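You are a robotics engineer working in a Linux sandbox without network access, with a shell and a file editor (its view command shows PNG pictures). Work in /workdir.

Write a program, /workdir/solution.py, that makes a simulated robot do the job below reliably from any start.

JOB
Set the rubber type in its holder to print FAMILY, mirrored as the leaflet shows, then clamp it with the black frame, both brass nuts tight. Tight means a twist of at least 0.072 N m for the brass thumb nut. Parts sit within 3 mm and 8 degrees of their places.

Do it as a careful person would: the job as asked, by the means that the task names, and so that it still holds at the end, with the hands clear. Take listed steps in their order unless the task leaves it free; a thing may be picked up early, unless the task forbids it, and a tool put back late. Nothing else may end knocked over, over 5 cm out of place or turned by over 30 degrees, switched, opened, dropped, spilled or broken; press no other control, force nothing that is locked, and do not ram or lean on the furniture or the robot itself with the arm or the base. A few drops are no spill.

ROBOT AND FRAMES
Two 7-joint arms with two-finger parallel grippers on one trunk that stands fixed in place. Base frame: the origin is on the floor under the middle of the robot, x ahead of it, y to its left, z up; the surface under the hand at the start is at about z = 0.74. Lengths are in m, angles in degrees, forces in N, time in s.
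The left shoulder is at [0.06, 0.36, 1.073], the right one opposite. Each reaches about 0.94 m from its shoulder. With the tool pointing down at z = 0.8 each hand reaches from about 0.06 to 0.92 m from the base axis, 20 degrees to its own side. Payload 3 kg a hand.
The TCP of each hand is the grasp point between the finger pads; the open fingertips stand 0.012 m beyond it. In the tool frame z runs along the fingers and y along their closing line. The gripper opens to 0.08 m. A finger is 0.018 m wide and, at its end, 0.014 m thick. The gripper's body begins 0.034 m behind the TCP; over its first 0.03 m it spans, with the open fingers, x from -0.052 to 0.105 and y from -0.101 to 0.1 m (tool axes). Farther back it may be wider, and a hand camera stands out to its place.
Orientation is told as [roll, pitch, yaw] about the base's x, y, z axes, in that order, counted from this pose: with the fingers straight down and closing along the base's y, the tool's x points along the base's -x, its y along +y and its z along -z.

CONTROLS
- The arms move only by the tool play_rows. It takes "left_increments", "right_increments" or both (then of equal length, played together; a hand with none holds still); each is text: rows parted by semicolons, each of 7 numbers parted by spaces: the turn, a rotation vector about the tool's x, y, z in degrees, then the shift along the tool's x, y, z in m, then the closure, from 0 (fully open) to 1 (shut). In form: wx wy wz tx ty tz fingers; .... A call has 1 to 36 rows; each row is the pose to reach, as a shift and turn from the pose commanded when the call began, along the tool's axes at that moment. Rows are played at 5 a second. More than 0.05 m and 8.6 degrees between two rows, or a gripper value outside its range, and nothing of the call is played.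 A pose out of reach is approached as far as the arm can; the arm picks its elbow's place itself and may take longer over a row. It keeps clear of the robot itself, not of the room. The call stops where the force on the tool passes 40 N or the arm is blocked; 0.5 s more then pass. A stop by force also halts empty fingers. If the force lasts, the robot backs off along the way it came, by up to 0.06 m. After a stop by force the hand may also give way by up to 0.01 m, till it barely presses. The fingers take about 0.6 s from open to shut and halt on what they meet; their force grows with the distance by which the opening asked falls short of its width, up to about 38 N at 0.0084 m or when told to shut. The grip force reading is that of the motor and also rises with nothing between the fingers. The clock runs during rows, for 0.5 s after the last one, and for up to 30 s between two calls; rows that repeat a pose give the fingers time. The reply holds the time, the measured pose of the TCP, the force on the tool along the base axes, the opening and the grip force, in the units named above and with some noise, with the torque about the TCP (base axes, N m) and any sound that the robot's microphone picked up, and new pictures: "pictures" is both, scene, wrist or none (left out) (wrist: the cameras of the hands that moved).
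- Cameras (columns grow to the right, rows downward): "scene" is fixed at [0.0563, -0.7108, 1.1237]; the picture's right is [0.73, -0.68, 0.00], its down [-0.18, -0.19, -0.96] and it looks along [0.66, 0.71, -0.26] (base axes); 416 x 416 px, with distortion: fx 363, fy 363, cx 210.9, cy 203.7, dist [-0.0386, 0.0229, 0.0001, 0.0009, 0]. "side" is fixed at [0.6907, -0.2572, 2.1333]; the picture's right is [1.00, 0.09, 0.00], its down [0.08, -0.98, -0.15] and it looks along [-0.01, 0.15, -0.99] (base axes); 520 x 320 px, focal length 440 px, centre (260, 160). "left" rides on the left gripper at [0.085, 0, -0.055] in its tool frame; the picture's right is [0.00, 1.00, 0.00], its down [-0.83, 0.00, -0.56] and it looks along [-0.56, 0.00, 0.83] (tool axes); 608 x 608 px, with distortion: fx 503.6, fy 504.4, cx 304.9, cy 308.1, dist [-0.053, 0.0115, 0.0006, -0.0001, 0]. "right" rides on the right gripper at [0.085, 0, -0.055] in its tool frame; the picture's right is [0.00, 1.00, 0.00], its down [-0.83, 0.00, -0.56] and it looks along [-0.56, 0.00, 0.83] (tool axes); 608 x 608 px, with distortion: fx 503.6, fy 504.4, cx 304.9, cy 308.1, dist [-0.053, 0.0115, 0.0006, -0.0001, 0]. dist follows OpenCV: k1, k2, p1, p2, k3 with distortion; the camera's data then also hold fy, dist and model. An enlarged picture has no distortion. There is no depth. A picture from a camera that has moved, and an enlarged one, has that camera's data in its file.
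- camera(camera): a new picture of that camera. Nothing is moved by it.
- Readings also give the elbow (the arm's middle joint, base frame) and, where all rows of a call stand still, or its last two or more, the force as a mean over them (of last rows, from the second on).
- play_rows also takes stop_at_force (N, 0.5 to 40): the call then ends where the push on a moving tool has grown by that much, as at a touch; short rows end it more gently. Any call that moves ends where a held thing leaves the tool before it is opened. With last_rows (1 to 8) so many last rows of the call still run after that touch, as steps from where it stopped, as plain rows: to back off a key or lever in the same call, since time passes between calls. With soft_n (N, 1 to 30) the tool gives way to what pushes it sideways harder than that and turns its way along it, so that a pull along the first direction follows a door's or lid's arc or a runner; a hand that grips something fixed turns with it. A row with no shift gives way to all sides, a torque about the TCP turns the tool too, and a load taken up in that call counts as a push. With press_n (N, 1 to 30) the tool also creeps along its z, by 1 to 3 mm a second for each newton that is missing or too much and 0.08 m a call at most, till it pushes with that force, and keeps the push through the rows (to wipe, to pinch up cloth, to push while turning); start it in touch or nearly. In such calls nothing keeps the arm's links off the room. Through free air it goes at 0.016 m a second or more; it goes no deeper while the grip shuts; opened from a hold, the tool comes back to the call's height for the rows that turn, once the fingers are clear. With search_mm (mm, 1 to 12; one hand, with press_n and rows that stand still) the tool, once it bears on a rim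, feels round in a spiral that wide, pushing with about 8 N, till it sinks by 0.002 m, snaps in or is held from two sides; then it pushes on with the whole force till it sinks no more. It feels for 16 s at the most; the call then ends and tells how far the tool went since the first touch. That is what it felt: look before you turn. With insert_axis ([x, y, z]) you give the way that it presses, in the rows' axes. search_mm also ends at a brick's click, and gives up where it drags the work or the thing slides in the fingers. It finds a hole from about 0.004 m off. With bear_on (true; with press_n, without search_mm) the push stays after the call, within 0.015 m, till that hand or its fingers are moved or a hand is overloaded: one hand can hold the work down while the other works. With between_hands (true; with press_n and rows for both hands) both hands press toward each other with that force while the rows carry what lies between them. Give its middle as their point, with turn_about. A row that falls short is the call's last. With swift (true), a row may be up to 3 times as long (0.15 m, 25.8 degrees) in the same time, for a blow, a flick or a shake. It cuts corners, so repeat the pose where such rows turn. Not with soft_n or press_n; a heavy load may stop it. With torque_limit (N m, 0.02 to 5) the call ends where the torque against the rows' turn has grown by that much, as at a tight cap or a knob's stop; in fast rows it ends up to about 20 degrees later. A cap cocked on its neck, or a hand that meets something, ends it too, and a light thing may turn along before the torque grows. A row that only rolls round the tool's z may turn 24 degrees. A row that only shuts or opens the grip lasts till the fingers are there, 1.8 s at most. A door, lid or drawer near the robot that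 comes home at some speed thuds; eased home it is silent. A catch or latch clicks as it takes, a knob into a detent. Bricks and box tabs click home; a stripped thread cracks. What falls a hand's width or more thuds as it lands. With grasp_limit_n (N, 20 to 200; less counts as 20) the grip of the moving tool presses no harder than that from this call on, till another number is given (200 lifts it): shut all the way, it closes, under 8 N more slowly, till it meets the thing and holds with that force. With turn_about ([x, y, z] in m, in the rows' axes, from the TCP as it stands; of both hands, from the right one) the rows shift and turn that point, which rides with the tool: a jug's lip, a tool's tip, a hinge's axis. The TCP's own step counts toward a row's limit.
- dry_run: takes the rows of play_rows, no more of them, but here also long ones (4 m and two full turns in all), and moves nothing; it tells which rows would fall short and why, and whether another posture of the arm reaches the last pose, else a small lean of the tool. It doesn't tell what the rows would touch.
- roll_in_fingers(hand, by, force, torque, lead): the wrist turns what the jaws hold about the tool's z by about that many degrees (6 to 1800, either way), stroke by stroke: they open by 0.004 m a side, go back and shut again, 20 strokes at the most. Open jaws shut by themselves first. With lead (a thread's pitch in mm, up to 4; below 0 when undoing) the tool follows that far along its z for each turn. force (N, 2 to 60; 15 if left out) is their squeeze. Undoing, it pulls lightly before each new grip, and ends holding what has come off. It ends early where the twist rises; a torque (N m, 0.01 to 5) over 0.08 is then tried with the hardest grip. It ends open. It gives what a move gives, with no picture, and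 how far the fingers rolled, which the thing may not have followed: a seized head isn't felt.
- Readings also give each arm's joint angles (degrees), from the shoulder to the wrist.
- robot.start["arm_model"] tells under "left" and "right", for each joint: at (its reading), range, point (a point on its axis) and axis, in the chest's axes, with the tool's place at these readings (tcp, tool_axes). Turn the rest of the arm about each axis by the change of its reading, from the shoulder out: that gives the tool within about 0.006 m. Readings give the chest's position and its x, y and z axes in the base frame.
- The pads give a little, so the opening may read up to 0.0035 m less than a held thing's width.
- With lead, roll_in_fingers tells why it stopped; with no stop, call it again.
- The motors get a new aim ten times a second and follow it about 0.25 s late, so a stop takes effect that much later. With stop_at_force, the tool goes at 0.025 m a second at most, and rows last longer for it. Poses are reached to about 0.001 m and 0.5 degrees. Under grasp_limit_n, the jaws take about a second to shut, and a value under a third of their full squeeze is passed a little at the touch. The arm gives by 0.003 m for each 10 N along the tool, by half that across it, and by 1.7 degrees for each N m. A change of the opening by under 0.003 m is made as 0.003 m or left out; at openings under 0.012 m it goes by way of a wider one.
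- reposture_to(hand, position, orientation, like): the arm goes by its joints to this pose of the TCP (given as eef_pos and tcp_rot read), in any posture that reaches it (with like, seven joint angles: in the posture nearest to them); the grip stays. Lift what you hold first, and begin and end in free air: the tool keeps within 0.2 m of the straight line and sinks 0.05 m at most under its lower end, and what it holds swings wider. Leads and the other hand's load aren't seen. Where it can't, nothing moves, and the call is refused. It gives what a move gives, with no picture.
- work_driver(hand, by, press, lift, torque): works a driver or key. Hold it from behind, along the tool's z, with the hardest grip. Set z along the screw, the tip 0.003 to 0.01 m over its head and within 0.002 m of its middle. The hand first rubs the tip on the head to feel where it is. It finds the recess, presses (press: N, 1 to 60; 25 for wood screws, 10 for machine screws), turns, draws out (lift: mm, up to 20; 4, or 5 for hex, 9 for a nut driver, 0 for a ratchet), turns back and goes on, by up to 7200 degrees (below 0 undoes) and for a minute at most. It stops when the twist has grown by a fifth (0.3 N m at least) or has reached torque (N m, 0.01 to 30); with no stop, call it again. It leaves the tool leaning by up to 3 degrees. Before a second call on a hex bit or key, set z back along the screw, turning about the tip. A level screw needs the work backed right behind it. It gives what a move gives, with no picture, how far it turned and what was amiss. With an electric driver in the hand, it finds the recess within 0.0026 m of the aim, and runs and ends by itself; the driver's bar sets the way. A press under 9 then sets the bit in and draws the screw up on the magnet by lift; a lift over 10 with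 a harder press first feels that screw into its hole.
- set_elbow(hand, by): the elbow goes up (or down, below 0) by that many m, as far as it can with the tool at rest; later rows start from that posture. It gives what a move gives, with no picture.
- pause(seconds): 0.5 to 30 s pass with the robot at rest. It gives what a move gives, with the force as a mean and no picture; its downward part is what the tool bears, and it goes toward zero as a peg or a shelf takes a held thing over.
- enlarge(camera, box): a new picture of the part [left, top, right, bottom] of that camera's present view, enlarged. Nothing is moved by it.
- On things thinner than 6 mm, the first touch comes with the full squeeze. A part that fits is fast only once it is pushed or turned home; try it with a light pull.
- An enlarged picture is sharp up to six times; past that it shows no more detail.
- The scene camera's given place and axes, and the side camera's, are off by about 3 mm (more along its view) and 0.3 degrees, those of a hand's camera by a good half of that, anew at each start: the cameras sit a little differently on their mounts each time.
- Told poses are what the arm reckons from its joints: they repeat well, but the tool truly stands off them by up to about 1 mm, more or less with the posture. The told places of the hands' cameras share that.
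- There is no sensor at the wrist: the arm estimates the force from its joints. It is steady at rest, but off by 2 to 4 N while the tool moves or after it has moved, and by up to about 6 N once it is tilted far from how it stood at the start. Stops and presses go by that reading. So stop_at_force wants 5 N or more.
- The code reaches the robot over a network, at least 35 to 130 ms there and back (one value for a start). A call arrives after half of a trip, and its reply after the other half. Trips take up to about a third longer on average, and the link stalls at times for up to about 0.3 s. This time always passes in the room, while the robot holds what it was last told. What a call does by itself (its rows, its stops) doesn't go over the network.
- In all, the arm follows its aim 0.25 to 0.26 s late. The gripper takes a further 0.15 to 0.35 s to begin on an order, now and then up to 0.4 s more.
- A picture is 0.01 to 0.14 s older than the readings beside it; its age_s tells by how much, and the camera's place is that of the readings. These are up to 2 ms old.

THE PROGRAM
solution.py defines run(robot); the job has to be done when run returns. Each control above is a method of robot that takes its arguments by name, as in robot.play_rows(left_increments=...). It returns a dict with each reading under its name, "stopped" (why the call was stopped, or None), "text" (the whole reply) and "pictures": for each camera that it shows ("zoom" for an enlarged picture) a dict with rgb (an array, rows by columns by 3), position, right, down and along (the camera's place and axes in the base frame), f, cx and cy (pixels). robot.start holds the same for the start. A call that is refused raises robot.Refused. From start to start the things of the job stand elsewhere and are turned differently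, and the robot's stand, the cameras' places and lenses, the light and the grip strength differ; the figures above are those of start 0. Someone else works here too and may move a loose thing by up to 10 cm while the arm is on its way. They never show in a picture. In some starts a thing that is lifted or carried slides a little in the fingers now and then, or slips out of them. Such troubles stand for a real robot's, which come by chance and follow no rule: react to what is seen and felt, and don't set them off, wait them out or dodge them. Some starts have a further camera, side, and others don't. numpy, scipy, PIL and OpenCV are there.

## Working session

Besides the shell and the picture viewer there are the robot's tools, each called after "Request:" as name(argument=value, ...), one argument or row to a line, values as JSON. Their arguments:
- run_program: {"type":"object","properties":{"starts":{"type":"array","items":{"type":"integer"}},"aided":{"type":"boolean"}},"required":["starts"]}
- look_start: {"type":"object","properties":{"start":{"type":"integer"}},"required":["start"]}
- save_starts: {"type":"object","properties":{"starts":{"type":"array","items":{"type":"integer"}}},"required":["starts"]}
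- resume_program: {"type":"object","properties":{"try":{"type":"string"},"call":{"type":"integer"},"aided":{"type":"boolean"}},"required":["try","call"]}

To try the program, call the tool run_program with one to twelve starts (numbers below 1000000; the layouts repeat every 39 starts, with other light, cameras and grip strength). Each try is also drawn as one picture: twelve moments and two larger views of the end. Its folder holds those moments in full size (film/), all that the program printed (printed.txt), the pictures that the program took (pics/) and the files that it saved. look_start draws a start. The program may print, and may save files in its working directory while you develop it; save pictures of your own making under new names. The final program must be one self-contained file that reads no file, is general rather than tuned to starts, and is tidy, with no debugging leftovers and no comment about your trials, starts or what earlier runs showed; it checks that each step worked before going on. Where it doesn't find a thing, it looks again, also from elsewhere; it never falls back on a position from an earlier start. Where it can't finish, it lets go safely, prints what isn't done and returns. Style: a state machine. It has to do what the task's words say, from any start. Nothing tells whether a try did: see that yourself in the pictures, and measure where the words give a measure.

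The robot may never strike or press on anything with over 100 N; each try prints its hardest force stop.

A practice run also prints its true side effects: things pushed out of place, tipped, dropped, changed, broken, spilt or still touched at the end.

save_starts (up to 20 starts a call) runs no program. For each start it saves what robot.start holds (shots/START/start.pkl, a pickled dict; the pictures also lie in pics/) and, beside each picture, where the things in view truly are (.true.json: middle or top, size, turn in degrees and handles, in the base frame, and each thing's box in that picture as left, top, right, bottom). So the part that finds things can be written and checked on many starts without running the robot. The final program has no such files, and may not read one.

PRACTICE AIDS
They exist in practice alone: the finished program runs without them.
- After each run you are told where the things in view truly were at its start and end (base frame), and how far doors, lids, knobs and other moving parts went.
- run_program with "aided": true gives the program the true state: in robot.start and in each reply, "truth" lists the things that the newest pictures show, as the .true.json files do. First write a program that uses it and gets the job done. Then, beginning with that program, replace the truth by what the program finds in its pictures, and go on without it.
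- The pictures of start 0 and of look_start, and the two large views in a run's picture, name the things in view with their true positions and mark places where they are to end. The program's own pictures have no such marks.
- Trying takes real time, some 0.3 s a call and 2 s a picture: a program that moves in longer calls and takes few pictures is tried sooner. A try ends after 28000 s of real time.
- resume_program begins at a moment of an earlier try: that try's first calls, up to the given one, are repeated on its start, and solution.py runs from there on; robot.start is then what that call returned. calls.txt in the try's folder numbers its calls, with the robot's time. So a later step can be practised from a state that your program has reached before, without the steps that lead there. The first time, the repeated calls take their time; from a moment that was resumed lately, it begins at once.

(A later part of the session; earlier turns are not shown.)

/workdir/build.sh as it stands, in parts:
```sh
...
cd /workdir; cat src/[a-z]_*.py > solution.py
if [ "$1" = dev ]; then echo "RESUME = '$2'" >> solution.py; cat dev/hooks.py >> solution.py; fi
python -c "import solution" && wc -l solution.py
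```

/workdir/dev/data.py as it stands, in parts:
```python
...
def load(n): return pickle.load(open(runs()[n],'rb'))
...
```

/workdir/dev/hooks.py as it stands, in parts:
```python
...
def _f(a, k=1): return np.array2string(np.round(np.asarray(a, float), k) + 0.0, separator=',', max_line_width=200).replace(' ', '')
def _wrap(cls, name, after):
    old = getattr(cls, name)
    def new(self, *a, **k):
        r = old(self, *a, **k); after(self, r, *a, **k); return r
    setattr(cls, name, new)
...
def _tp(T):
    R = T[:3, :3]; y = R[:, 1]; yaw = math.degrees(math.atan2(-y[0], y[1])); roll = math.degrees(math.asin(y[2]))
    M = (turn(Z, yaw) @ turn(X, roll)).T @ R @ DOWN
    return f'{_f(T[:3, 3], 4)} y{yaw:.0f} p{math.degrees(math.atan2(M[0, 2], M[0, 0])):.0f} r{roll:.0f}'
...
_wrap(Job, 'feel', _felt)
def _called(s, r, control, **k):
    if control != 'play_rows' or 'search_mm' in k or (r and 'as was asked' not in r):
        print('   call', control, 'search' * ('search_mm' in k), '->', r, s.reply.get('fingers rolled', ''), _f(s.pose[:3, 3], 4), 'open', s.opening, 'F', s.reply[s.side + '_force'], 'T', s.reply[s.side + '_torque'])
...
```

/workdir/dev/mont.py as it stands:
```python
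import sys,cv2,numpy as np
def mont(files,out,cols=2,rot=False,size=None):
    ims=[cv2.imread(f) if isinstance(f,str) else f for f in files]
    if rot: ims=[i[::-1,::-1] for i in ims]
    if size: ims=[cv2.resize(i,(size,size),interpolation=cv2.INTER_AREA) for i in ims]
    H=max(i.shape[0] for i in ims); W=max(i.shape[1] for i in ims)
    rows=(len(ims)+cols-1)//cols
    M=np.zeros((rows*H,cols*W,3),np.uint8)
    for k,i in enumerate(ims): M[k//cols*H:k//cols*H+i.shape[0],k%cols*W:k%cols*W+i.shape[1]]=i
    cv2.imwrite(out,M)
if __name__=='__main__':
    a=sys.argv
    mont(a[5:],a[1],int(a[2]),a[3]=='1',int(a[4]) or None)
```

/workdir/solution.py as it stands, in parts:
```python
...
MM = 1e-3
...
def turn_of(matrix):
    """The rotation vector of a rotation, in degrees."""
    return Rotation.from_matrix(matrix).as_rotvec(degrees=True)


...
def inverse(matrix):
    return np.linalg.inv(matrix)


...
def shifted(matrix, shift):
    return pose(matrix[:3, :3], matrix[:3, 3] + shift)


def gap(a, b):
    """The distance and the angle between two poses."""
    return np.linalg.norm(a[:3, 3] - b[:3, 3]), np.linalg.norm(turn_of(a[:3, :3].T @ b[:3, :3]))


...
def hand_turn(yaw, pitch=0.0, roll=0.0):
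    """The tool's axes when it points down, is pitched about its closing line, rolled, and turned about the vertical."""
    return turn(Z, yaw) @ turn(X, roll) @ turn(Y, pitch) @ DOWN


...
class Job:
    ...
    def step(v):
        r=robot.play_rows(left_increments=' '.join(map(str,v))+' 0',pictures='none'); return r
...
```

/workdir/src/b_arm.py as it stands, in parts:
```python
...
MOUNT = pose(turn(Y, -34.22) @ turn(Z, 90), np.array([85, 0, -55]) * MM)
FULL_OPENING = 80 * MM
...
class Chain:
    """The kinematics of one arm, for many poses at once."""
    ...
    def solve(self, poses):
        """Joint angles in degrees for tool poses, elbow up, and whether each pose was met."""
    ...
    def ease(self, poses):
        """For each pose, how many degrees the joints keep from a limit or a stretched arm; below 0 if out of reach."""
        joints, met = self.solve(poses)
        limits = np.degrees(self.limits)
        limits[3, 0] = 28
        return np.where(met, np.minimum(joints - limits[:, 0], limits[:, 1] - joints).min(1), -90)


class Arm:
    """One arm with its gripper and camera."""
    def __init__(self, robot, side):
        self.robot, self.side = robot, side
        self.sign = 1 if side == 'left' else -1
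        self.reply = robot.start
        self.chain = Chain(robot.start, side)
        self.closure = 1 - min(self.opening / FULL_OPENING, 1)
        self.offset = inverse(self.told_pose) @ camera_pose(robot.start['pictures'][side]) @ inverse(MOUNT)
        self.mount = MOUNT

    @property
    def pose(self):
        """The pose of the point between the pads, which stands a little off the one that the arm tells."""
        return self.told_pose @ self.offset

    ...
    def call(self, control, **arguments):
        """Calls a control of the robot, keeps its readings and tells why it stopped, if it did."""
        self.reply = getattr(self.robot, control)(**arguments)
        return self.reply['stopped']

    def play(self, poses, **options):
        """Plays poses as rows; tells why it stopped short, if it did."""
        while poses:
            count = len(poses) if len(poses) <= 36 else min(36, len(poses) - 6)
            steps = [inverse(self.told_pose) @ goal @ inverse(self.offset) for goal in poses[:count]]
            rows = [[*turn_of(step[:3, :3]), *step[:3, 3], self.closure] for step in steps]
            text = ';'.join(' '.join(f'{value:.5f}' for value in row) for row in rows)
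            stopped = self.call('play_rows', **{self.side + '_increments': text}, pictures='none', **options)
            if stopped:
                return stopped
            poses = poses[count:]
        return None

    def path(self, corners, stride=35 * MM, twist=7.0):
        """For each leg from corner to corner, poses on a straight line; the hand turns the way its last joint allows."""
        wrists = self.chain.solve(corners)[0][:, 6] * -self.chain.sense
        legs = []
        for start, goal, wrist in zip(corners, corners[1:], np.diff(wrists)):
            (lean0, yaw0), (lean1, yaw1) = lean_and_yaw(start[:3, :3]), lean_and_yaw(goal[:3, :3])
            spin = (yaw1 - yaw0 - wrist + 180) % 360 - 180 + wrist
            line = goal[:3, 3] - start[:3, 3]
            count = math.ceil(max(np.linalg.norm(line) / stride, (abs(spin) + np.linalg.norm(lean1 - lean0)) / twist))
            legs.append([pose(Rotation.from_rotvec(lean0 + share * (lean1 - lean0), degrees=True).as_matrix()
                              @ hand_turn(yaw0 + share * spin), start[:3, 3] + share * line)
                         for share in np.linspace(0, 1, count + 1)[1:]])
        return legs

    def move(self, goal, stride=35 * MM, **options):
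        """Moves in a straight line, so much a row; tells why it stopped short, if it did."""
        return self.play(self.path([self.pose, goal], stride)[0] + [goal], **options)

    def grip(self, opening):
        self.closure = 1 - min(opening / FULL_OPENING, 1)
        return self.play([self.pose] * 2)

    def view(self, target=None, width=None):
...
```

Request:
resume_program(
  try="012_start2",
  call=243,
  aided=true,
)

```text
start 2: the program ran to its end; ended at 603 s after 115 calls; force stops 1, the hardest at 40 N; side effects: ty y is still touched; picture: runs/014_start2/film.png
truly, at the start (base frame, m): rubber type f middle [0.784, 0.164, 0.756], turned -166.0 degrees; rubber type a middle [0.593, -0.236, 0.765], turned -171.0 degrees; rubber type m middle [0.62, 0.317, 0.765], turned -115.0 degrees; rubber type i middle [0.788, -0.135, 0.756], turned 133.0 degrees; rubber type l middle [0.752, 0.358, 0.756], turned 61.0 degrees; rubber type y middle [0.697, -0.143, 0.765], turned 41.0 degrees; black clamp frame middle [0.705, 0.146, 0.753], turned 98.0 degrees; brass thumb nut middle [0.619, 0.205, 0.754], turned 32.0 degrees; brass thumb nut middle [0.714, -0.227, 0.754], turned 24.0 degrees; metal type holder middle [0.615, 0.03, 0.764], turned -90.0 degrees; rubber type board middle [0.64, 0.03, 0.748], turned -90.0 degrees; word stamp leaflet middle [0.917, 0.077, 0.873], turned -90.0 degrees; foam sticker p middle [0.668, -0.473, 0.754], turned -90.0 degrees; foam sticker r middle [0.746, -0.473, 0.754], turned -90.0 degrees; foam sticker f middle [0.59, -0.473, 0.754], turned -90.0 degrees; foam sticker c middle [0.668, -0.539, 0.754], turned -90.0 degrees
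truly, at the end (base frame, m): rubber type f middle [0.614, -0.035, 0.775], turned -90.0 degrees; rubber type a middle [0.614, -0.01, 0.775], turned -90.0 degrees; rubber type m middle [0.614, 0.017, 0.775], turned -90.0 degrees; rubber type i middle [0.614, 0.043, 0.775], turned -90.0 degrees; rubber type l middle [0.615, 0.069, 0.775], turned -90.0 degrees; rubber type y middle [0.566, 0.073, 0.879], turned -90.0 degrees; black clamp frame middle [0.705, 0.146, 0.753], turned 98.0 degrees; brass thumb nut middle [0.619, 0.205, 0.754], turned 32.0 degrees; brass thumb nut middle [0.714, -0.227, 0.754], turned 24.0 degrees; metal type holder middle [0.614, 0.029, 0.764], turned -90.0 degrees; rubber type board middle [0.64, 0.03, 0.748], turned -90.0 degrees; word stamp leaflet middle [0.917, 0.077, 0.873], turned -90.0 degrees
[0.5659, 0.0738, 0.8234] [-0.3, 0.3, 90.2] [163.8, -94.0, -92.0, 94.0, -94.5, 88.5, -12.4] t: 510.2
left_eef_pos: [0.3997, 0.4791, 1.0316]
left_tcp_rot: [0.2, 0.0, -0.1]
left_force: [1.6, -0.7, -2.3]
left_torque: [0.05, 0.21, 0.09]
left_opening: 0.0347
left_gripper_force: 0.0
left_joint angles: [45.8, -60.3, -58.2, 151.1, -49.2, 77.8, 20.9]
left_elbow: [-0.0659, 0.5899, 1.2669]
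right_eef_
[0.566, 0.0736, 0.8831] [0.2, 0.1, 90.3] [163.7, -83.6, -92.9, 94.2, -83.6, 86.8, -12.7] t: 511.2
left_eef_pos: [0.3996, 0.4793, 1.0315]
left_tcp_rot: [0.2, 0.0, -0.1]
left_force: [2.3, -0.9, -2.0]
left_torque: [0.14, 0.19, 0.08]
left_opening: 0.0347
left_gripper_force: 0.1
left_joint angles: [45.8, -60.3, -58.2, 151.1, -49.2, 77.8, 20.9]
left_elbow: [-0.0659, 0.5899, 1.2669]
right_eef_
rot 0 0.2:-0.0 0.4:0.4 0.6:0.7 0.8:0.7 1.0:1.1 1.2:1.1 0.9:1.1 0.6:0.7 0.3:0.7 -0.0:-0.0 0.6:0.7 1.4:1.6 2.5:2.8 4.0:3.9 3.4:3.8 2.6:2.7 1.5:1.6 -0.0:0.2
rot 1 0.2:0.0 0.4:0.0 0.6:0.7 0.8:0.7 1.0:0.7 1.2:1.1 0.9:0.7 0.6:0.7 0.3:0.2 -0.0:0.0 0.6:0.7 1.4:1.3 2.5:2.4 4.0:3.8 3.4:3.4 2.6:2.7 1.5:1.6 -0.0:0.1
rot 2 0.2:0.1 0.4:0.5 0.6:0.5 0.8:0.5 1.0:1.1 1.2:1.0 0.9:1.0 0.6:0.5 0.3:0.5 -0.0:-0.0 0.6:0.5 1.4:1.4 2.5:2.4 4.0:3.9 3.4:3.4 2.6:2.8 1.5:1.5 -0.0:-0.0
pos 0 0.3:-0.0 0.6:-0.0 0.9:-0.0 1.2:0.8 1.5:0.7 1.8:0.8 1.4:0.7 1.0:0.8 0.6:0.8 0.2:-0.1 0.8:0.8 1.6:0.9 2.7:2.1 4.2:3.8 3.6:3.9 2.8:2.3 1.7:1.4 0.2:-0.0
pos 1 0.3:0.0 0.6:0.0 0.9:1.4 1.2:1.4 1.5:1.4 1.8:1.4 1.4:1.4 1.0:1.4 0.6:1.4 0.2:-0.1 0.8:0.6 1.6:1.8 2.7:2.9 4.2:4.2 3.6:4.2 2.8:2.8 1.7:2.0 0.2:0.4
pos 2 0.3:-0.0 0.6:-0.0 0.9:-0.0 1.2:1.0 1.5:1.0 1.8:1.0 1.4:1.0 1.0:1.0 0.6:0.1 0.2:0.1 0.8:0.1 1.6:1.0 2.7:2.1 4.2:4.4 3.6:3.0 2.8:3.1 1.7:1.6 0.2:-0.0
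```

```bash
cd /workdir; python - <<'E'
s=open('src/b_arm.py').read()
s=s.replace('''        self.mount = MOUNT

''','''        self.mount = MOUNT
        self.aim = self.pose

''',1)
s=s.replace('''        """Calls a control of the robot, keeps its readings and tells why it stopped, if it did."""
        self.reply = getattr(self.robot, control)(**arguments)
        return self.reply['stopped']
''','''        """Calls a control of the robot, keeps its readings and tells why it stopped, if it did."""
        self.reply = getattr(self.robot, control)(**arguments)
        self.aim = self.pose
        return self.reply['stopped']
''')
a=s.index("    def play(self"); b=s.index("    def path(self")
s=s[:a]+'''    def play(self, poses, **options):
        """Plays poses as rows; tells why it stopped short, if it did.

        Rows count from the pose last aimed at. The arm leaves out very small steps, so small misses are not chased.
        """
        while poses:
            count = len(poses) if len(poses) <= 36 else min(36, len(poses) - 6)
            steps = [self.offset @ inverse(self.aim) @ goal @ inverse(self.offset) for goal in poses[:count]]
            rows = [[*turn_of(step[:3, :3]), *step[:3, 3], self.closure] for step in steps]
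            text = ';'.join(' '.join(f'{value:.5f}' for value in row) for row in rows)
            stopped = self.call('play_rows', **{self.side + '_increments': text}, pictures='none', **options)
            if stopped:
                return stopped
            last, poses = poses[count - 1], poses[count:]
            distance, twist = gap(last, self.pose)
            if distance < 2.5 * MM and twist < 0.8 and 'press_n' not in options:
                self.aim = shifted(last, 0.3 * (self.pose - last)[:3, 3])
        return None

'''+s[b:]
s=s.replace('''        return self.play(self.path([self.pose, goal], stride)[0] + [goal], **options)''','''        return self.play(self.path([self.aim, goal], stride)[0] + [goal], **options)''')
s=s.replace('''        self.closure = 1 - min(opening / FULL_OPENING, 1)
        return self.play([self.pose] * 2)
''','''        """Sets the fingers; as a stop by force halts them, it tries again after one."""
        self.closure = 1 - min(opening / FULL_OPENING, 1)
        for _ in range(3):
            if not self.play([self.aim] * 2):
                break
''')
open('src/b_arm.py','w').write(s)
s=open('dev/hooks.py').read()
s=s.replace("def _called(","""def _trav(s, r, goal):
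    a = s.arm; j = np.array(a.reply[a.side + '_joint angles']); q = a.chain.solve([a.pose])[0][0]
    if abs(j - q).max() > 25 or abs(j[6]) > 140: print('   posture', a.side, _tp(a.pose), _f(j, 0), 'ik', _f(q, 0), 'elbow', a.reply[a.side + '_elbow'])
_wrap(Job, 'travel', _trav)
def _called(""")
open('dev/hooks.py','w').write(s)
E
python - <<'E'
import sys; sys.path.insert(0,'/workdir/dev')
from data import *
st=pickle.load(open('/workdir/shots/2/start.pkl','rb'))
print(st['arm_model']['right']['range'],st['arm_model']['left']['range'])
c=Chain(st,'right')
for T in (pose(hand_turn(-140,-9),[0.6968,-0.1428,0.7713]),pose(hand_turn(-140,-9),[0.6968,-0.1428,0.82]),pose(hand_turn(0),[0.4,-0.48,1.03])): print(c.solve([T]),c.ease([T]))
E
cat > /tmp/t.py <<'E'

def run(robot):
    f=lambda a,k=1: np.round(a,k).tolist()
    a=Arm(robot,'right'); L=Arm(robot,'left'); L.move(pose(hand_turn(0),[0.4,0.48,1.03]))
    def pr(n): print(n,f(gap(a.pose,T)[1]),f(a.reply['right_joint angles'],0),f(a.chain.solve([a.pose])[0][0],0),a.reply['right_elbow'])
    for yaw in (0,90,150,180,200,210,220,200,150,90,0,-50,-70,-80,0):
        T=pose(hand_turn(yaw),[0.69,-0.14,0.9]); a.move(T); pr(yaw)
    a.call('set_elbow',hand='right',by=0.2); pr('up')
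    T=pose(hand_turn(0),[0.4,-0.48,1.03]); a.move(T); pr('park')
    a.call('set_elbow',hand='right',by=0.2); pr('up')
    for yaw,p in ((90,0),(90,46),(90,-27),(0,46),(0,-27),(180,46),(180,-27),(-60,46),(0,0)):
        T=pose(hand_turn(yaw,p),[0.45,0,0.9]); a.move(T); pr((yaw,p))
    a.call('set_elbow',hand='right',by=0.2); pr('up')
E
cat src/[a-z]_*.py /tmp/t.py > solution.py
```

```text
[[-164.0, 164.0], [-99.0, 99.0], [-164.0, 164.0], [6.0, 174.0], [-164.0, 164.0], [-33.0, 179.0], [-209.0, 119.0]] [[-164.0, 164.0], [-99.0, 99.0], [-164.0, 164.0], [6.0, 174.0], [-164.0, 164.0], [-33.0, 179.0], [-209.0, 119.0]]
(array([[ 1.93204070e+01,  4.97736233e+01,  1.92291935e-01,
         8.73453485e+01, -4.20978376e+00,  5.14015984e+01,
        -1.97669988e+02]]), array([ True])) [11.3300119]
(array([[  19.33549227,   44.45664106,    0.22542721,   88.83268028,
          -4.00950693,   55.22451553, -197.95701343]]), array([ True])) [11.04298657]
(array([[-18.84077798, -30.70818565,  -0.58888271, 155.25824058,
         -0.36242065,  55.45710163, -19.13504533]]), array([ True])) [18.74175942]
```

Request:
run_program(
  starts=[2],
  aided=true,
)

```text
start 2: the program ran to its end; ended at 80 s after 30 calls; force stops 0; side effects: none; picture: runs/015_start2/film.png
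truly, at the start (base frame, m): rubber type f middle [0.784, 0.164, 0.756], turned -166.0 degrees; rubber type a middle [0.593, -0.236, 0.765], turned -171.0 degrees; rubber type m middle [0.62, 0.317, 0.765], turned -115.0 degrees; rubber type i middle [0.788, -0.135, 0.756], turned 133.0 degrees; rubber type l middle [0.752, 0.358, 0.756], turned 61.0 degrees; rubber type y middle [0.697, -0.143, 0.765], turned 41.0 degrees; black clamp frame middle [0.705, 0.146, 0.753], turned 98.0 degrees; brass thumb nut middle [0.619, 0.205, 0.754], turned 32.0 degrees; brass thumb nut middle [0.714, -0.227, 0.754], turned 24.0 degrees; metal type holder middle [0.615, 0.03, 0.764], turned -90.0 degrees; rubber type board middle [0.64, 0.03, 0.748], turned -90.0 degrees; word stamp leaflet middle [0.917, 0.077, 0.873], turned -90.0 degrees; foam sticker p middle [0.668, -0.473, 0.754], turned -90.0 degrees; foam sticker r middle [0.746, -0.473, 0.754], turned -90.0 degrees; foam sticker f middle [0.59, -0.473, 0.754], turned -90.0 degrees; foam sticker c middle [0.668, -0.539, 0.754], turned -90.0 degrees
truly, at the end (base frame, m): rubber type f middle [0.784, 0.164, 0.756], turned -166.0 degrees; rubber type a middle [0.593, -0.236, 0.765], turned -171.0 degrees; rubber type m middle [0.62, 0.317, 0.765], turned -115.0 degrees; rubber type i middle [0.788, -0.135, 0.756], turned 133.0 degrees; rubber type l middle [0.752, 0.358, 0.756], turned 61.0 degrees; rubber type y middle [0.697, -0.143, 0.765], turned 41.0 degrees; black clamp frame middle [0.705, 0.146, 0.753], turned 98.0 degrees; brass thumb nut middle [0.619, 0.205, 0.754], turned 32.0 degrees; brass thumb nut middle [0.714, -0.227, 0.754], turned 24.0 degrees; metal type holder middle [0.615, 0.03, 0.764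], turned -90.0 degrees; rubber type board middle [0.64, 0.03, 0.748], turned -90.0 degrees
, -0.0, 49.0, -181.0] [0.3129, -0.3689, 1.28]
150 0.2 [-7.0, 36.0, 30.0, 99.0, -22.0, 51.0, -118.0] [19.0, 32.0, 0.0, 99.0, 0.0, 49.0, -131.0] [0.306, -0.348, 1.2869]
90 0.1 [2.0, 33.0, 20.0, 99.0, -14.0, 50.0, -62.0] [19.0, 32.0, 0.0, 100.0, -0.0, 49.0, -71.0] [0.2981, -0.3241, 1.294]
0 0.2 [16.0, 32.0, 4.0, 100.0, -3.0, 48.0, 21.0] [19.0, 32.0, 0.0, 100.0, -0.0, 48.0, 19.0] [0.2859, -0.2898, 1.2979]
-50 0.3 [24.0, 32.0, -5.0, 100.0, 3.0, 48.0, 67.0] [19.0, 32.0, 0.0, 100.0, -0.0, 48.0, 70.0] [0.28, -0.2719, 1.2981]
-70 0.3 [27.0, 32.0, -9.0, 100.0, 6.0, 48.0, 86.0] [19.0, 32.0, 0.0, 100.0, -0.0, 48.0, 90.0] [0.2761, -0.264, 1.298]
-80 0.3 [28.0, 32.0, -10.0, 100.0, 7.0, 48.0, 95.0] [19.0, 32.0, 0.0, 100.0, -0.0, 48.0, 99.0] [0.2748, -0.261, 1.2978]
0 0.2 [16.0, 32.0, 4.0, 99.0, -2.0, 49.0, 21.0] [19.0, 32.0, 0.0, 100.0, -0.0, 49.0, 19.0] [0.287, -0.29, 1.298]
up 0.2 [16.0, 32.0, 4.0, 99.0, -2.0, 49.0, 21.0] [19.0, 32.0, 0.0, 100.0, -0.0, 49.0, 19.0] [0.287, -0.29, 1.298]
park 0.1 [-6.0, -31.0, -13.0, 155.0, -8.0, 56.0, -13.0] [-19.0, -31.0, -1.0, 155.0, -0.0, 56.0, -19.0] [-0.0372, -0.3681, 1.385]
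up 0.0 [-6.0, -31.0, -13.0, 155.0, -8.0, 56.0, -13.0] [-19.0, -31.0, -1.0, 155.0, -0.0, 56.0, -19.0] [-0.0372, -0.3681, 1.385]
(90, 0) 0.2 [32.0, 13.0, 11.0, 131.0, -4.0, 37.0, -44.0] [42.0, 12.0, 1.0, 131.0, -0.0, 37.0, -47.0] [0.179, -0.269, 1.363]
(90, 46) 0.3 [47.0, 32.0, 6.0, 101.0, -29.0, 88.0, -25.0] [52.0, 31.0, 1.0, 101.0, -26.0, 87.0, -26.0] [0.2149, -0.1809, 1.2979]
(90, -27) 0.3 [13.0, 11.0, 30.0, 138.0, 47.0, 20.0, -92.0] [41.0, 10.0, 1.0, 138.0, 56.0, 24.0, -98.0] [0.18, -0.2909, 1.3689]
(0, 46) 0.4 [27.0, 33.0, 8.0, 99.0, 20.0, 88.0, 27.0] [33.0, 32.0, 1.0, 99.0, 23.0, 89.0, 25.0] [0.268, -0.2408, 1.295]
(0, -27) 0.1 [53.0, 10.0, -12.0, 139.0, -56.0, 19.0, 94.0] [41.0, 10.0, 1.0, 138.0, -59.0, 21.0, 96.0] [0.1529, -0.2629, 1.37]
(180, 46) 0.3 [53.0, 10.0, -6.0, 138.0, -95.0, 31.0, -47.0] [46.0, 10.0, 1.0, 138.0, -96.0, 32.0, -47.0] [0.1497, -0.2561, 1.369]
(180, -27) 0.1 [28.0, 22.0, 10.0, 114.0, 14.0, 67.0, -150.0] [37.0, 22.0, 1.0, 113.0, 17.0, 68.0, -152.0] [0.224, -0.2551, 1.3348]
(-60, 46) 0.3 [36.0, 16.0, -4.0, 129.0, 63.0, 55.0, 44.0] [31.0, 16.0, 1.0, 129.0, 61.0, 54.0, 45.0] [0.199, -0.2681, 1.3542]
(0, 0) 0.3 [54.0, 12.0, -11.0, 131.0, 4.0, 37.0, 40.0] [42.0, 12.0, 1.0, 131.0, -1.0, 37.0, 43.0] [0.1591, -0.2509, 1.364]
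up 0.3 [54.0, 12.0, -11.0, 131.0, 4.0, 37.0, 40.0] [42.0, 12.0, 1.0, 131.0, -1.0, 37.0, 43.0] [0.1591, -0.2509, 1.364]
```

```bash
cd /workdir && ls && cat build.sh && wc -l src/*.py && cat src/a_geom.py src/b_arm.py
```

```text
build.sh
dev
pics
runs
shots
solution.py
src
start0
tab.py
tab.txt
tab2.py
#!/bin/bash
# build.sh [dev [resume-file]]
cd /workdir; cat src/[a-z]_*.py > solution.py
if [ "$1" = dev ]; then echo "RESUME = '$2'" >> solution.py; cat dev/hooks.py >> solution.py; fi
python -c "import solution" && wc -l solution.py
   83 src/a_geom.py
  176 src/b_arm.py
  201 src/c_shapes.py
  229 src/d_vision.py
   58 src/e_parts.py
  294 src/f_things.py
  432 src/g_job.py
 1473 total
import copy
import enum
import itertools
import math
from collections import namedtuple

import cv2
import numpy as np
from scipy.spatial.transform import Rotation

MM = 1e-3
X, Y, Z = np.eye(3)
DOWN = np.diag([-1.0, 1.0, -1.0])


# ---------------------------------------------------------------- geometry

def turn(axis, degrees):
    """The rotation about a unit axis."""
    return cv2.Rodrigues(np.asarray(axis, float) * math.radians(degrees))[0]


def turn_of(matrix):
    """The rotation vector of a rotation, in degrees."""
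    return Rotation.from_matrix(matrix).as_rotvec(degrees=True)


def unit(vector):
    return vector / (np.linalg.norm(vector, axis=-1, keepdims=True) + 1e-12)


def angle(a, b):
    return np.degrees(np.arccos(np.clip((unit(a) * unit(b)).sum(-1), -1, 1)))


def swing(a, b):
    """The shortest rotation that takes direction a to direction b."""
    axis = np.cross(a, b)
    if np.linalg.norm(axis) < 1e-9:
        axis = np.cross(a, Y if abs(unit(a)[1]) < 0.9 else X)
    return turn(unit(axis), angle(a, b))


def pose(rotation=np.eye(3), place=(0, 0, 0)):
    matrix = np.eye(4)
    matrix[:3, :3], matrix[:3, 3] = rotation, place
    return matrix


def inverse(matrix):
    return np.linalg.inv(matrix)


def carry(matrix, points):
    return np.asarray(points, float) @ matrix[:3, :3].T + matrix[:3, 3]


def shifted(matrix, shift):
    return pose(matrix[:3, :3], matrix[:3, 3] + shift)


def gap(a, b):
    """The distance and the angle between two poses."""
    return np.linalg.norm(a[:3, 3] - b[:3, 3]), np.linalg.norm(turn_of(a[:3, :3].T @ b[:3, :3]))


def turned_about(matrix, rotation, point):
    """A pose after a rotation about one of its own points."""
    axes = rotation @ matrix[:3, :3]
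    return pose(axes, carry(matrix, point) - axes @ point)


def hand_turn(yaw, pitch=0.0, roll=0.0):
    """The tool's axes when it points down, is pitched about its closing line, rolled, and turned about the vertical."""
    return turn(Z, yaw) @ turn(X, roll) @ turn(Y, pitch) @ DOWN


def lean_and_yaw(rotation):
    """Splits the tool's axes into a lean (a rotation vector) after a turn about the vertical."""
    lean = swing(-Z, rotation[:, 2])
    flat = lean.T @ rotation @ DOWN
    return turn_of(lean), math.degrees(math.atan2(flat[1, 0], flat[0, 0]))


# ---------------------------------------------------------------- arms

MOUNT = pose(turn(Y, -34.22) @ turn(Z, 90), np.array([85, 0, -55]) * MM)
FULL_OPENING = 80 * MM
EASY_POSTURE = np.array([5.0, 15.0, 0.0, 110.0, 0.0, 55.0, 5.0])


class Chain:
    """The kinematics of one arm, for many poses at once."""

    def __init__(self, start, side):
        model = start['arm_model'][side]
        chest = pose(np.array(start['chest axes']).T, start['chest position'])
        self.zero = np.radians(model['at'])
        self.limits = np.radians(model['range'])
        self.points = carry(chest, model['point'])
        self.axes = unit(np.array(model['axis']) @ chest[:3, :3].T)
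        self.tool = chest @ pose(Rotation.from_matrix(np.array(model['tool_axes']).T).as_matrix(), model['tcp'])
        self.sense = np.sign(self.axes[6] @ self.tool[:3, 2])

    def forward(self, joints):
        """The tool's axes, its place and the Jacobian for each row of joint angles."""
        rotation, shift = np.tile(np.eye(3), (len(joints), 1, 1)), np.zeros((len(joints), 3))
        axes, points = [], []
        for axis, point, change in zip(self.axes, self.points, (joints - self.zero).T):
            axes.append(rotation @ axis)
            points.append(rotation @ point + shift)
            rotation = rotation @ Rotation.from_rotvec(change[:, None] * axis).as_matrix()
            shift = points[-1] - rotation @ point
        place = rotation @ self.tool[:3, 3] + shift
        axes, points = np.stack(axes, 1), np.stack(points, 1)
        jacobian = np.concatenate([np.cross(axes, place[:, None] - points), 0.3 * axes], 2)
        return rotation @ self.tool[:3, :3], place, jacobian.transpose(0, 2, 1)

    def solve(self, poses):
        """Joint angles in degrees for tool poses, elbow up, and whether each pose was met."""
        poses = np.asarray(poses)
        joints = np.tile(np.radians(EASY_POSTURE), (len(poses), 1))
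        freedom = np.array([1, 1, 0.15, 1, 1, 1, 1])
        rotation = self.forward(joints)[0]
        twist = rotation.transpose(0, 2, 1) @ poses[:, :3, :3]
        joints[:, 6] += self.sense * np.arctan2(twist[:, 1, 0] - twist[:, 0, 1], twist[:, 0, 0] + twist[:, 1, 1])
        for _ in range(22):
            rotation, place, jacobian = self.forward(joints)
            spin = Rotation.from_matrix(poses[:, :3, :3] @ rotation.transpose(0, 2, 1)).as_rotvec()
            error = np.c_[poses[:, :3, 3] - place, 0.3 * spin]
            jacobian = jacobian * freedom
            gram = jacobian @ jacobian.transpose(0, 2, 1) + 1e-4 * np.eye(6)
            step = (jacobian.transpose(0, 2, 1) @ np.linalg.solve(gram, error[..., None]))[..., 0] * freedom
            joints += step / np.maximum(1, abs(step).max(1, keepdims=True) / 0.4)
            joints[:, 3] = joints[:, 3].clip(math.radians(28), None)
        middle = self.limits[6].mean()
        joints[:, 6] = (joints[:, 6] - middle + math.pi) % math.tau - math.pi + middle
        return np.degrees(joints), np.linalg.norm(error, axis=1) < 1 * MM

    def ease(self, poses):
        """For each pose, how many degrees the joints keep from a limit or a stretched arm; below 0 if out of reach."""
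        joints, met = self.solve(poses)
        limits = np.degrees(self.limits)
        limits[3, 0] = 28
        return np.where(met, np.minimum(joints - limits[:, 0], limits[:, 1] - joints).min(1), -90)


class Arm:
    """One arm with its gripper and camera."""

    def __init__(self, robot, side):
        self.robot, self.side = robot, side
        self.sign = 1 if side == 'left' else -1
        self.reply = robot.start
        self.chain = Chain(robot.start, side)
        self.closure = 1 - min(self.opening / FULL_OPENING, 1)
        self.offset = inverse(self.told_pose) @ camera_pose(robot.start['pictures'][side]) @ inverse(MOUNT)
        self.mount = MOUNT
        self.aim = self.pose

    @property
    def pose(self):
        """The pose of the point between the pads, which stands a little off the one that the arm tells."""
        return self.told_pose @ self.offset

    @property
    def told_pose(self):
        axes = Rotation.from_euler('xyz', self.reply[self.side + '_tcp_rot'], degrees=True).as_matrix()
        return pose(axes @ DOWN, self.reply[self.side + '_eef_pos'])

    @property
    def opening(self):
        return self.reply[self.side + '_opening']

    def call(self, control, **arguments):
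        """Calls a control of the robot, keeps its readings and tells why it stopped, if it did."""
        self.reply = getattr(self.robot, control)(**arguments)
        self.aim = self.pose
        return self.reply['stopped']

    def play(self, poses, **options):
        """Plays poses as rows; tells why it stopped short, if it did.

        Rows count from the pose last aimed at. The arm leaves out very small steps, so small misses are not chased.
        """
        while poses:
            count = len(poses) if len(poses) <= 36 else min(36, len(poses) - 6)
            steps = [self.offset @ inverse(self.aim) @ goal @ inverse(self.offset) for goal in poses[:count]]
            rows = [[*turn_of(step[:3, :3]), *step[:3, 3], self.closure] for step in steps]
            text = ';'.join(' '.join(f'{value:.5f}' for value in row) for row in rows)
            stopped = self.call('play_rows', **{self.side + '_increments': text}, pictures='none', **options)
            if stopped:
                return stopped
            last, poses = poses[count - 1], poses[count:]
            distance, twist = gap(last, self.pose)
            if distance < 2.5 * MM and twist < 0.8 and 'press_n' not in options:
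                self.aim = shifted(last, 0.3 * (self.pose - last)[:3, 3])
        return None

    def path(self, corners, stride=35 * MM, twist=7.0):
        """For each leg from corner to corner, poses on a straight line; the hand turns the way its last joint allows."""
        wrists = self.chain.solve(corners)[0][:, 6] * -self.chain.sense
        legs = []
        for start, goal, wrist in zip(corners, corners[1:], np.diff(wrists)):
            (lean0, yaw0), (lean1, yaw1) = lean_and_yaw(start[:3, :3]), lean_and_yaw(goal[:3, :3])
            spin = (yaw1 - yaw0 - wrist + 180) % 360 - 180 + wrist
            line = goal[:3, 3] - start[:3, 3]
            count = math.ceil(max(np.linalg.norm(line) / stride, (abs(spin) + np.linalg.norm(lean1 - lean0)) / twist))
            legs.append([pose(Rotation.from_rotvec(lean0 + share * (lean1 - lean0), degrees=True).as_matrix()
                              @ hand_turn(yaw0 + share * spin), start[:3, 3] + share * line)
                         for share in np.linspace(0, 1, count + 1)[1:]])
        return legs

    def move(self, goal, stride=35 * MM, **options):
        """Moves in a straight line, so much a row; tells why it stopped short, if it did."""
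        return self.play(self.path([self.aim, goal], stride)[0] + [goal], **options)

    def grip(self, opening):
        """Sets the fingers; as a stop by force halts them, it tries again after one."""
        self.closure = 1 - min(opening / FULL_OPENING, 1)
        for _ in range(3):
            if not self.play([self.aim] * 2):
                break

    def view(self, target=None, width=None):
        """A picture of the hand's camera: the whole, or an enlarged one of so much width around a point."""
        if target is None:
            view = View(self.robot.camera(camera=self.side)['pictures'][self.side], self)
            return self.calibrated(view) if self.mount is MOUNT and self.opening > FULL_OPENING - MM else view
        lens = self.robot.start['pictures'][self.side]
        size = lens['rgb'].shape[0]
        x, y, depth = carry(inverse(self.pose @ self.mount), target)
        half = int(np.clip(lens['f'] * width / depth / 2, size / 11.5, size / 2))
        column, row = np.clip([lens['cx'] + lens['f'] * x / depth, lens['cy'] + lens['f'] * y / depth],
                              half, size - half).astype(int).tolist()
        box = [column - half, row - half, column + half, row + half]
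        return View(self.robot.enlarge(camera=self.side, box=box)['pictures']['zoom'], self)

    def calibrated(self, view):
        """Finds from the open pads in a picture how the camera sits on its mount; gives the view, corrected."""
        bare = copy.copy(view)
        bare.screens = []
        pads, agreement = fit(PADS, [bare], view.tool, (4, 3, 2, 1, 0.5, 0.4), (4, 4, 4, 0.1, 0.1, 0.15), view.tool[:3, :3])
        if agreement > 0.8:
            self.mount = inverse(pads) @ view.pose
            view.pose = view.tool @ self.mount
        return view


def camera_pose(picture):
    axes = np.array([picture['right'], picture['down'], picture['along']], float).T
    return pose(Rotation.from_matrix(axes).as_matrix(), picture['position'])


def looking_at(target, distance, yaw, pitch=0.0):
    """The tool pose at which the hand's camera has a point in the middle of its picture."""
    axes = hand_turn(yaw, pitch)
    return pose(axes, target - axes @ carry(MOUNT, distance * Z))
```

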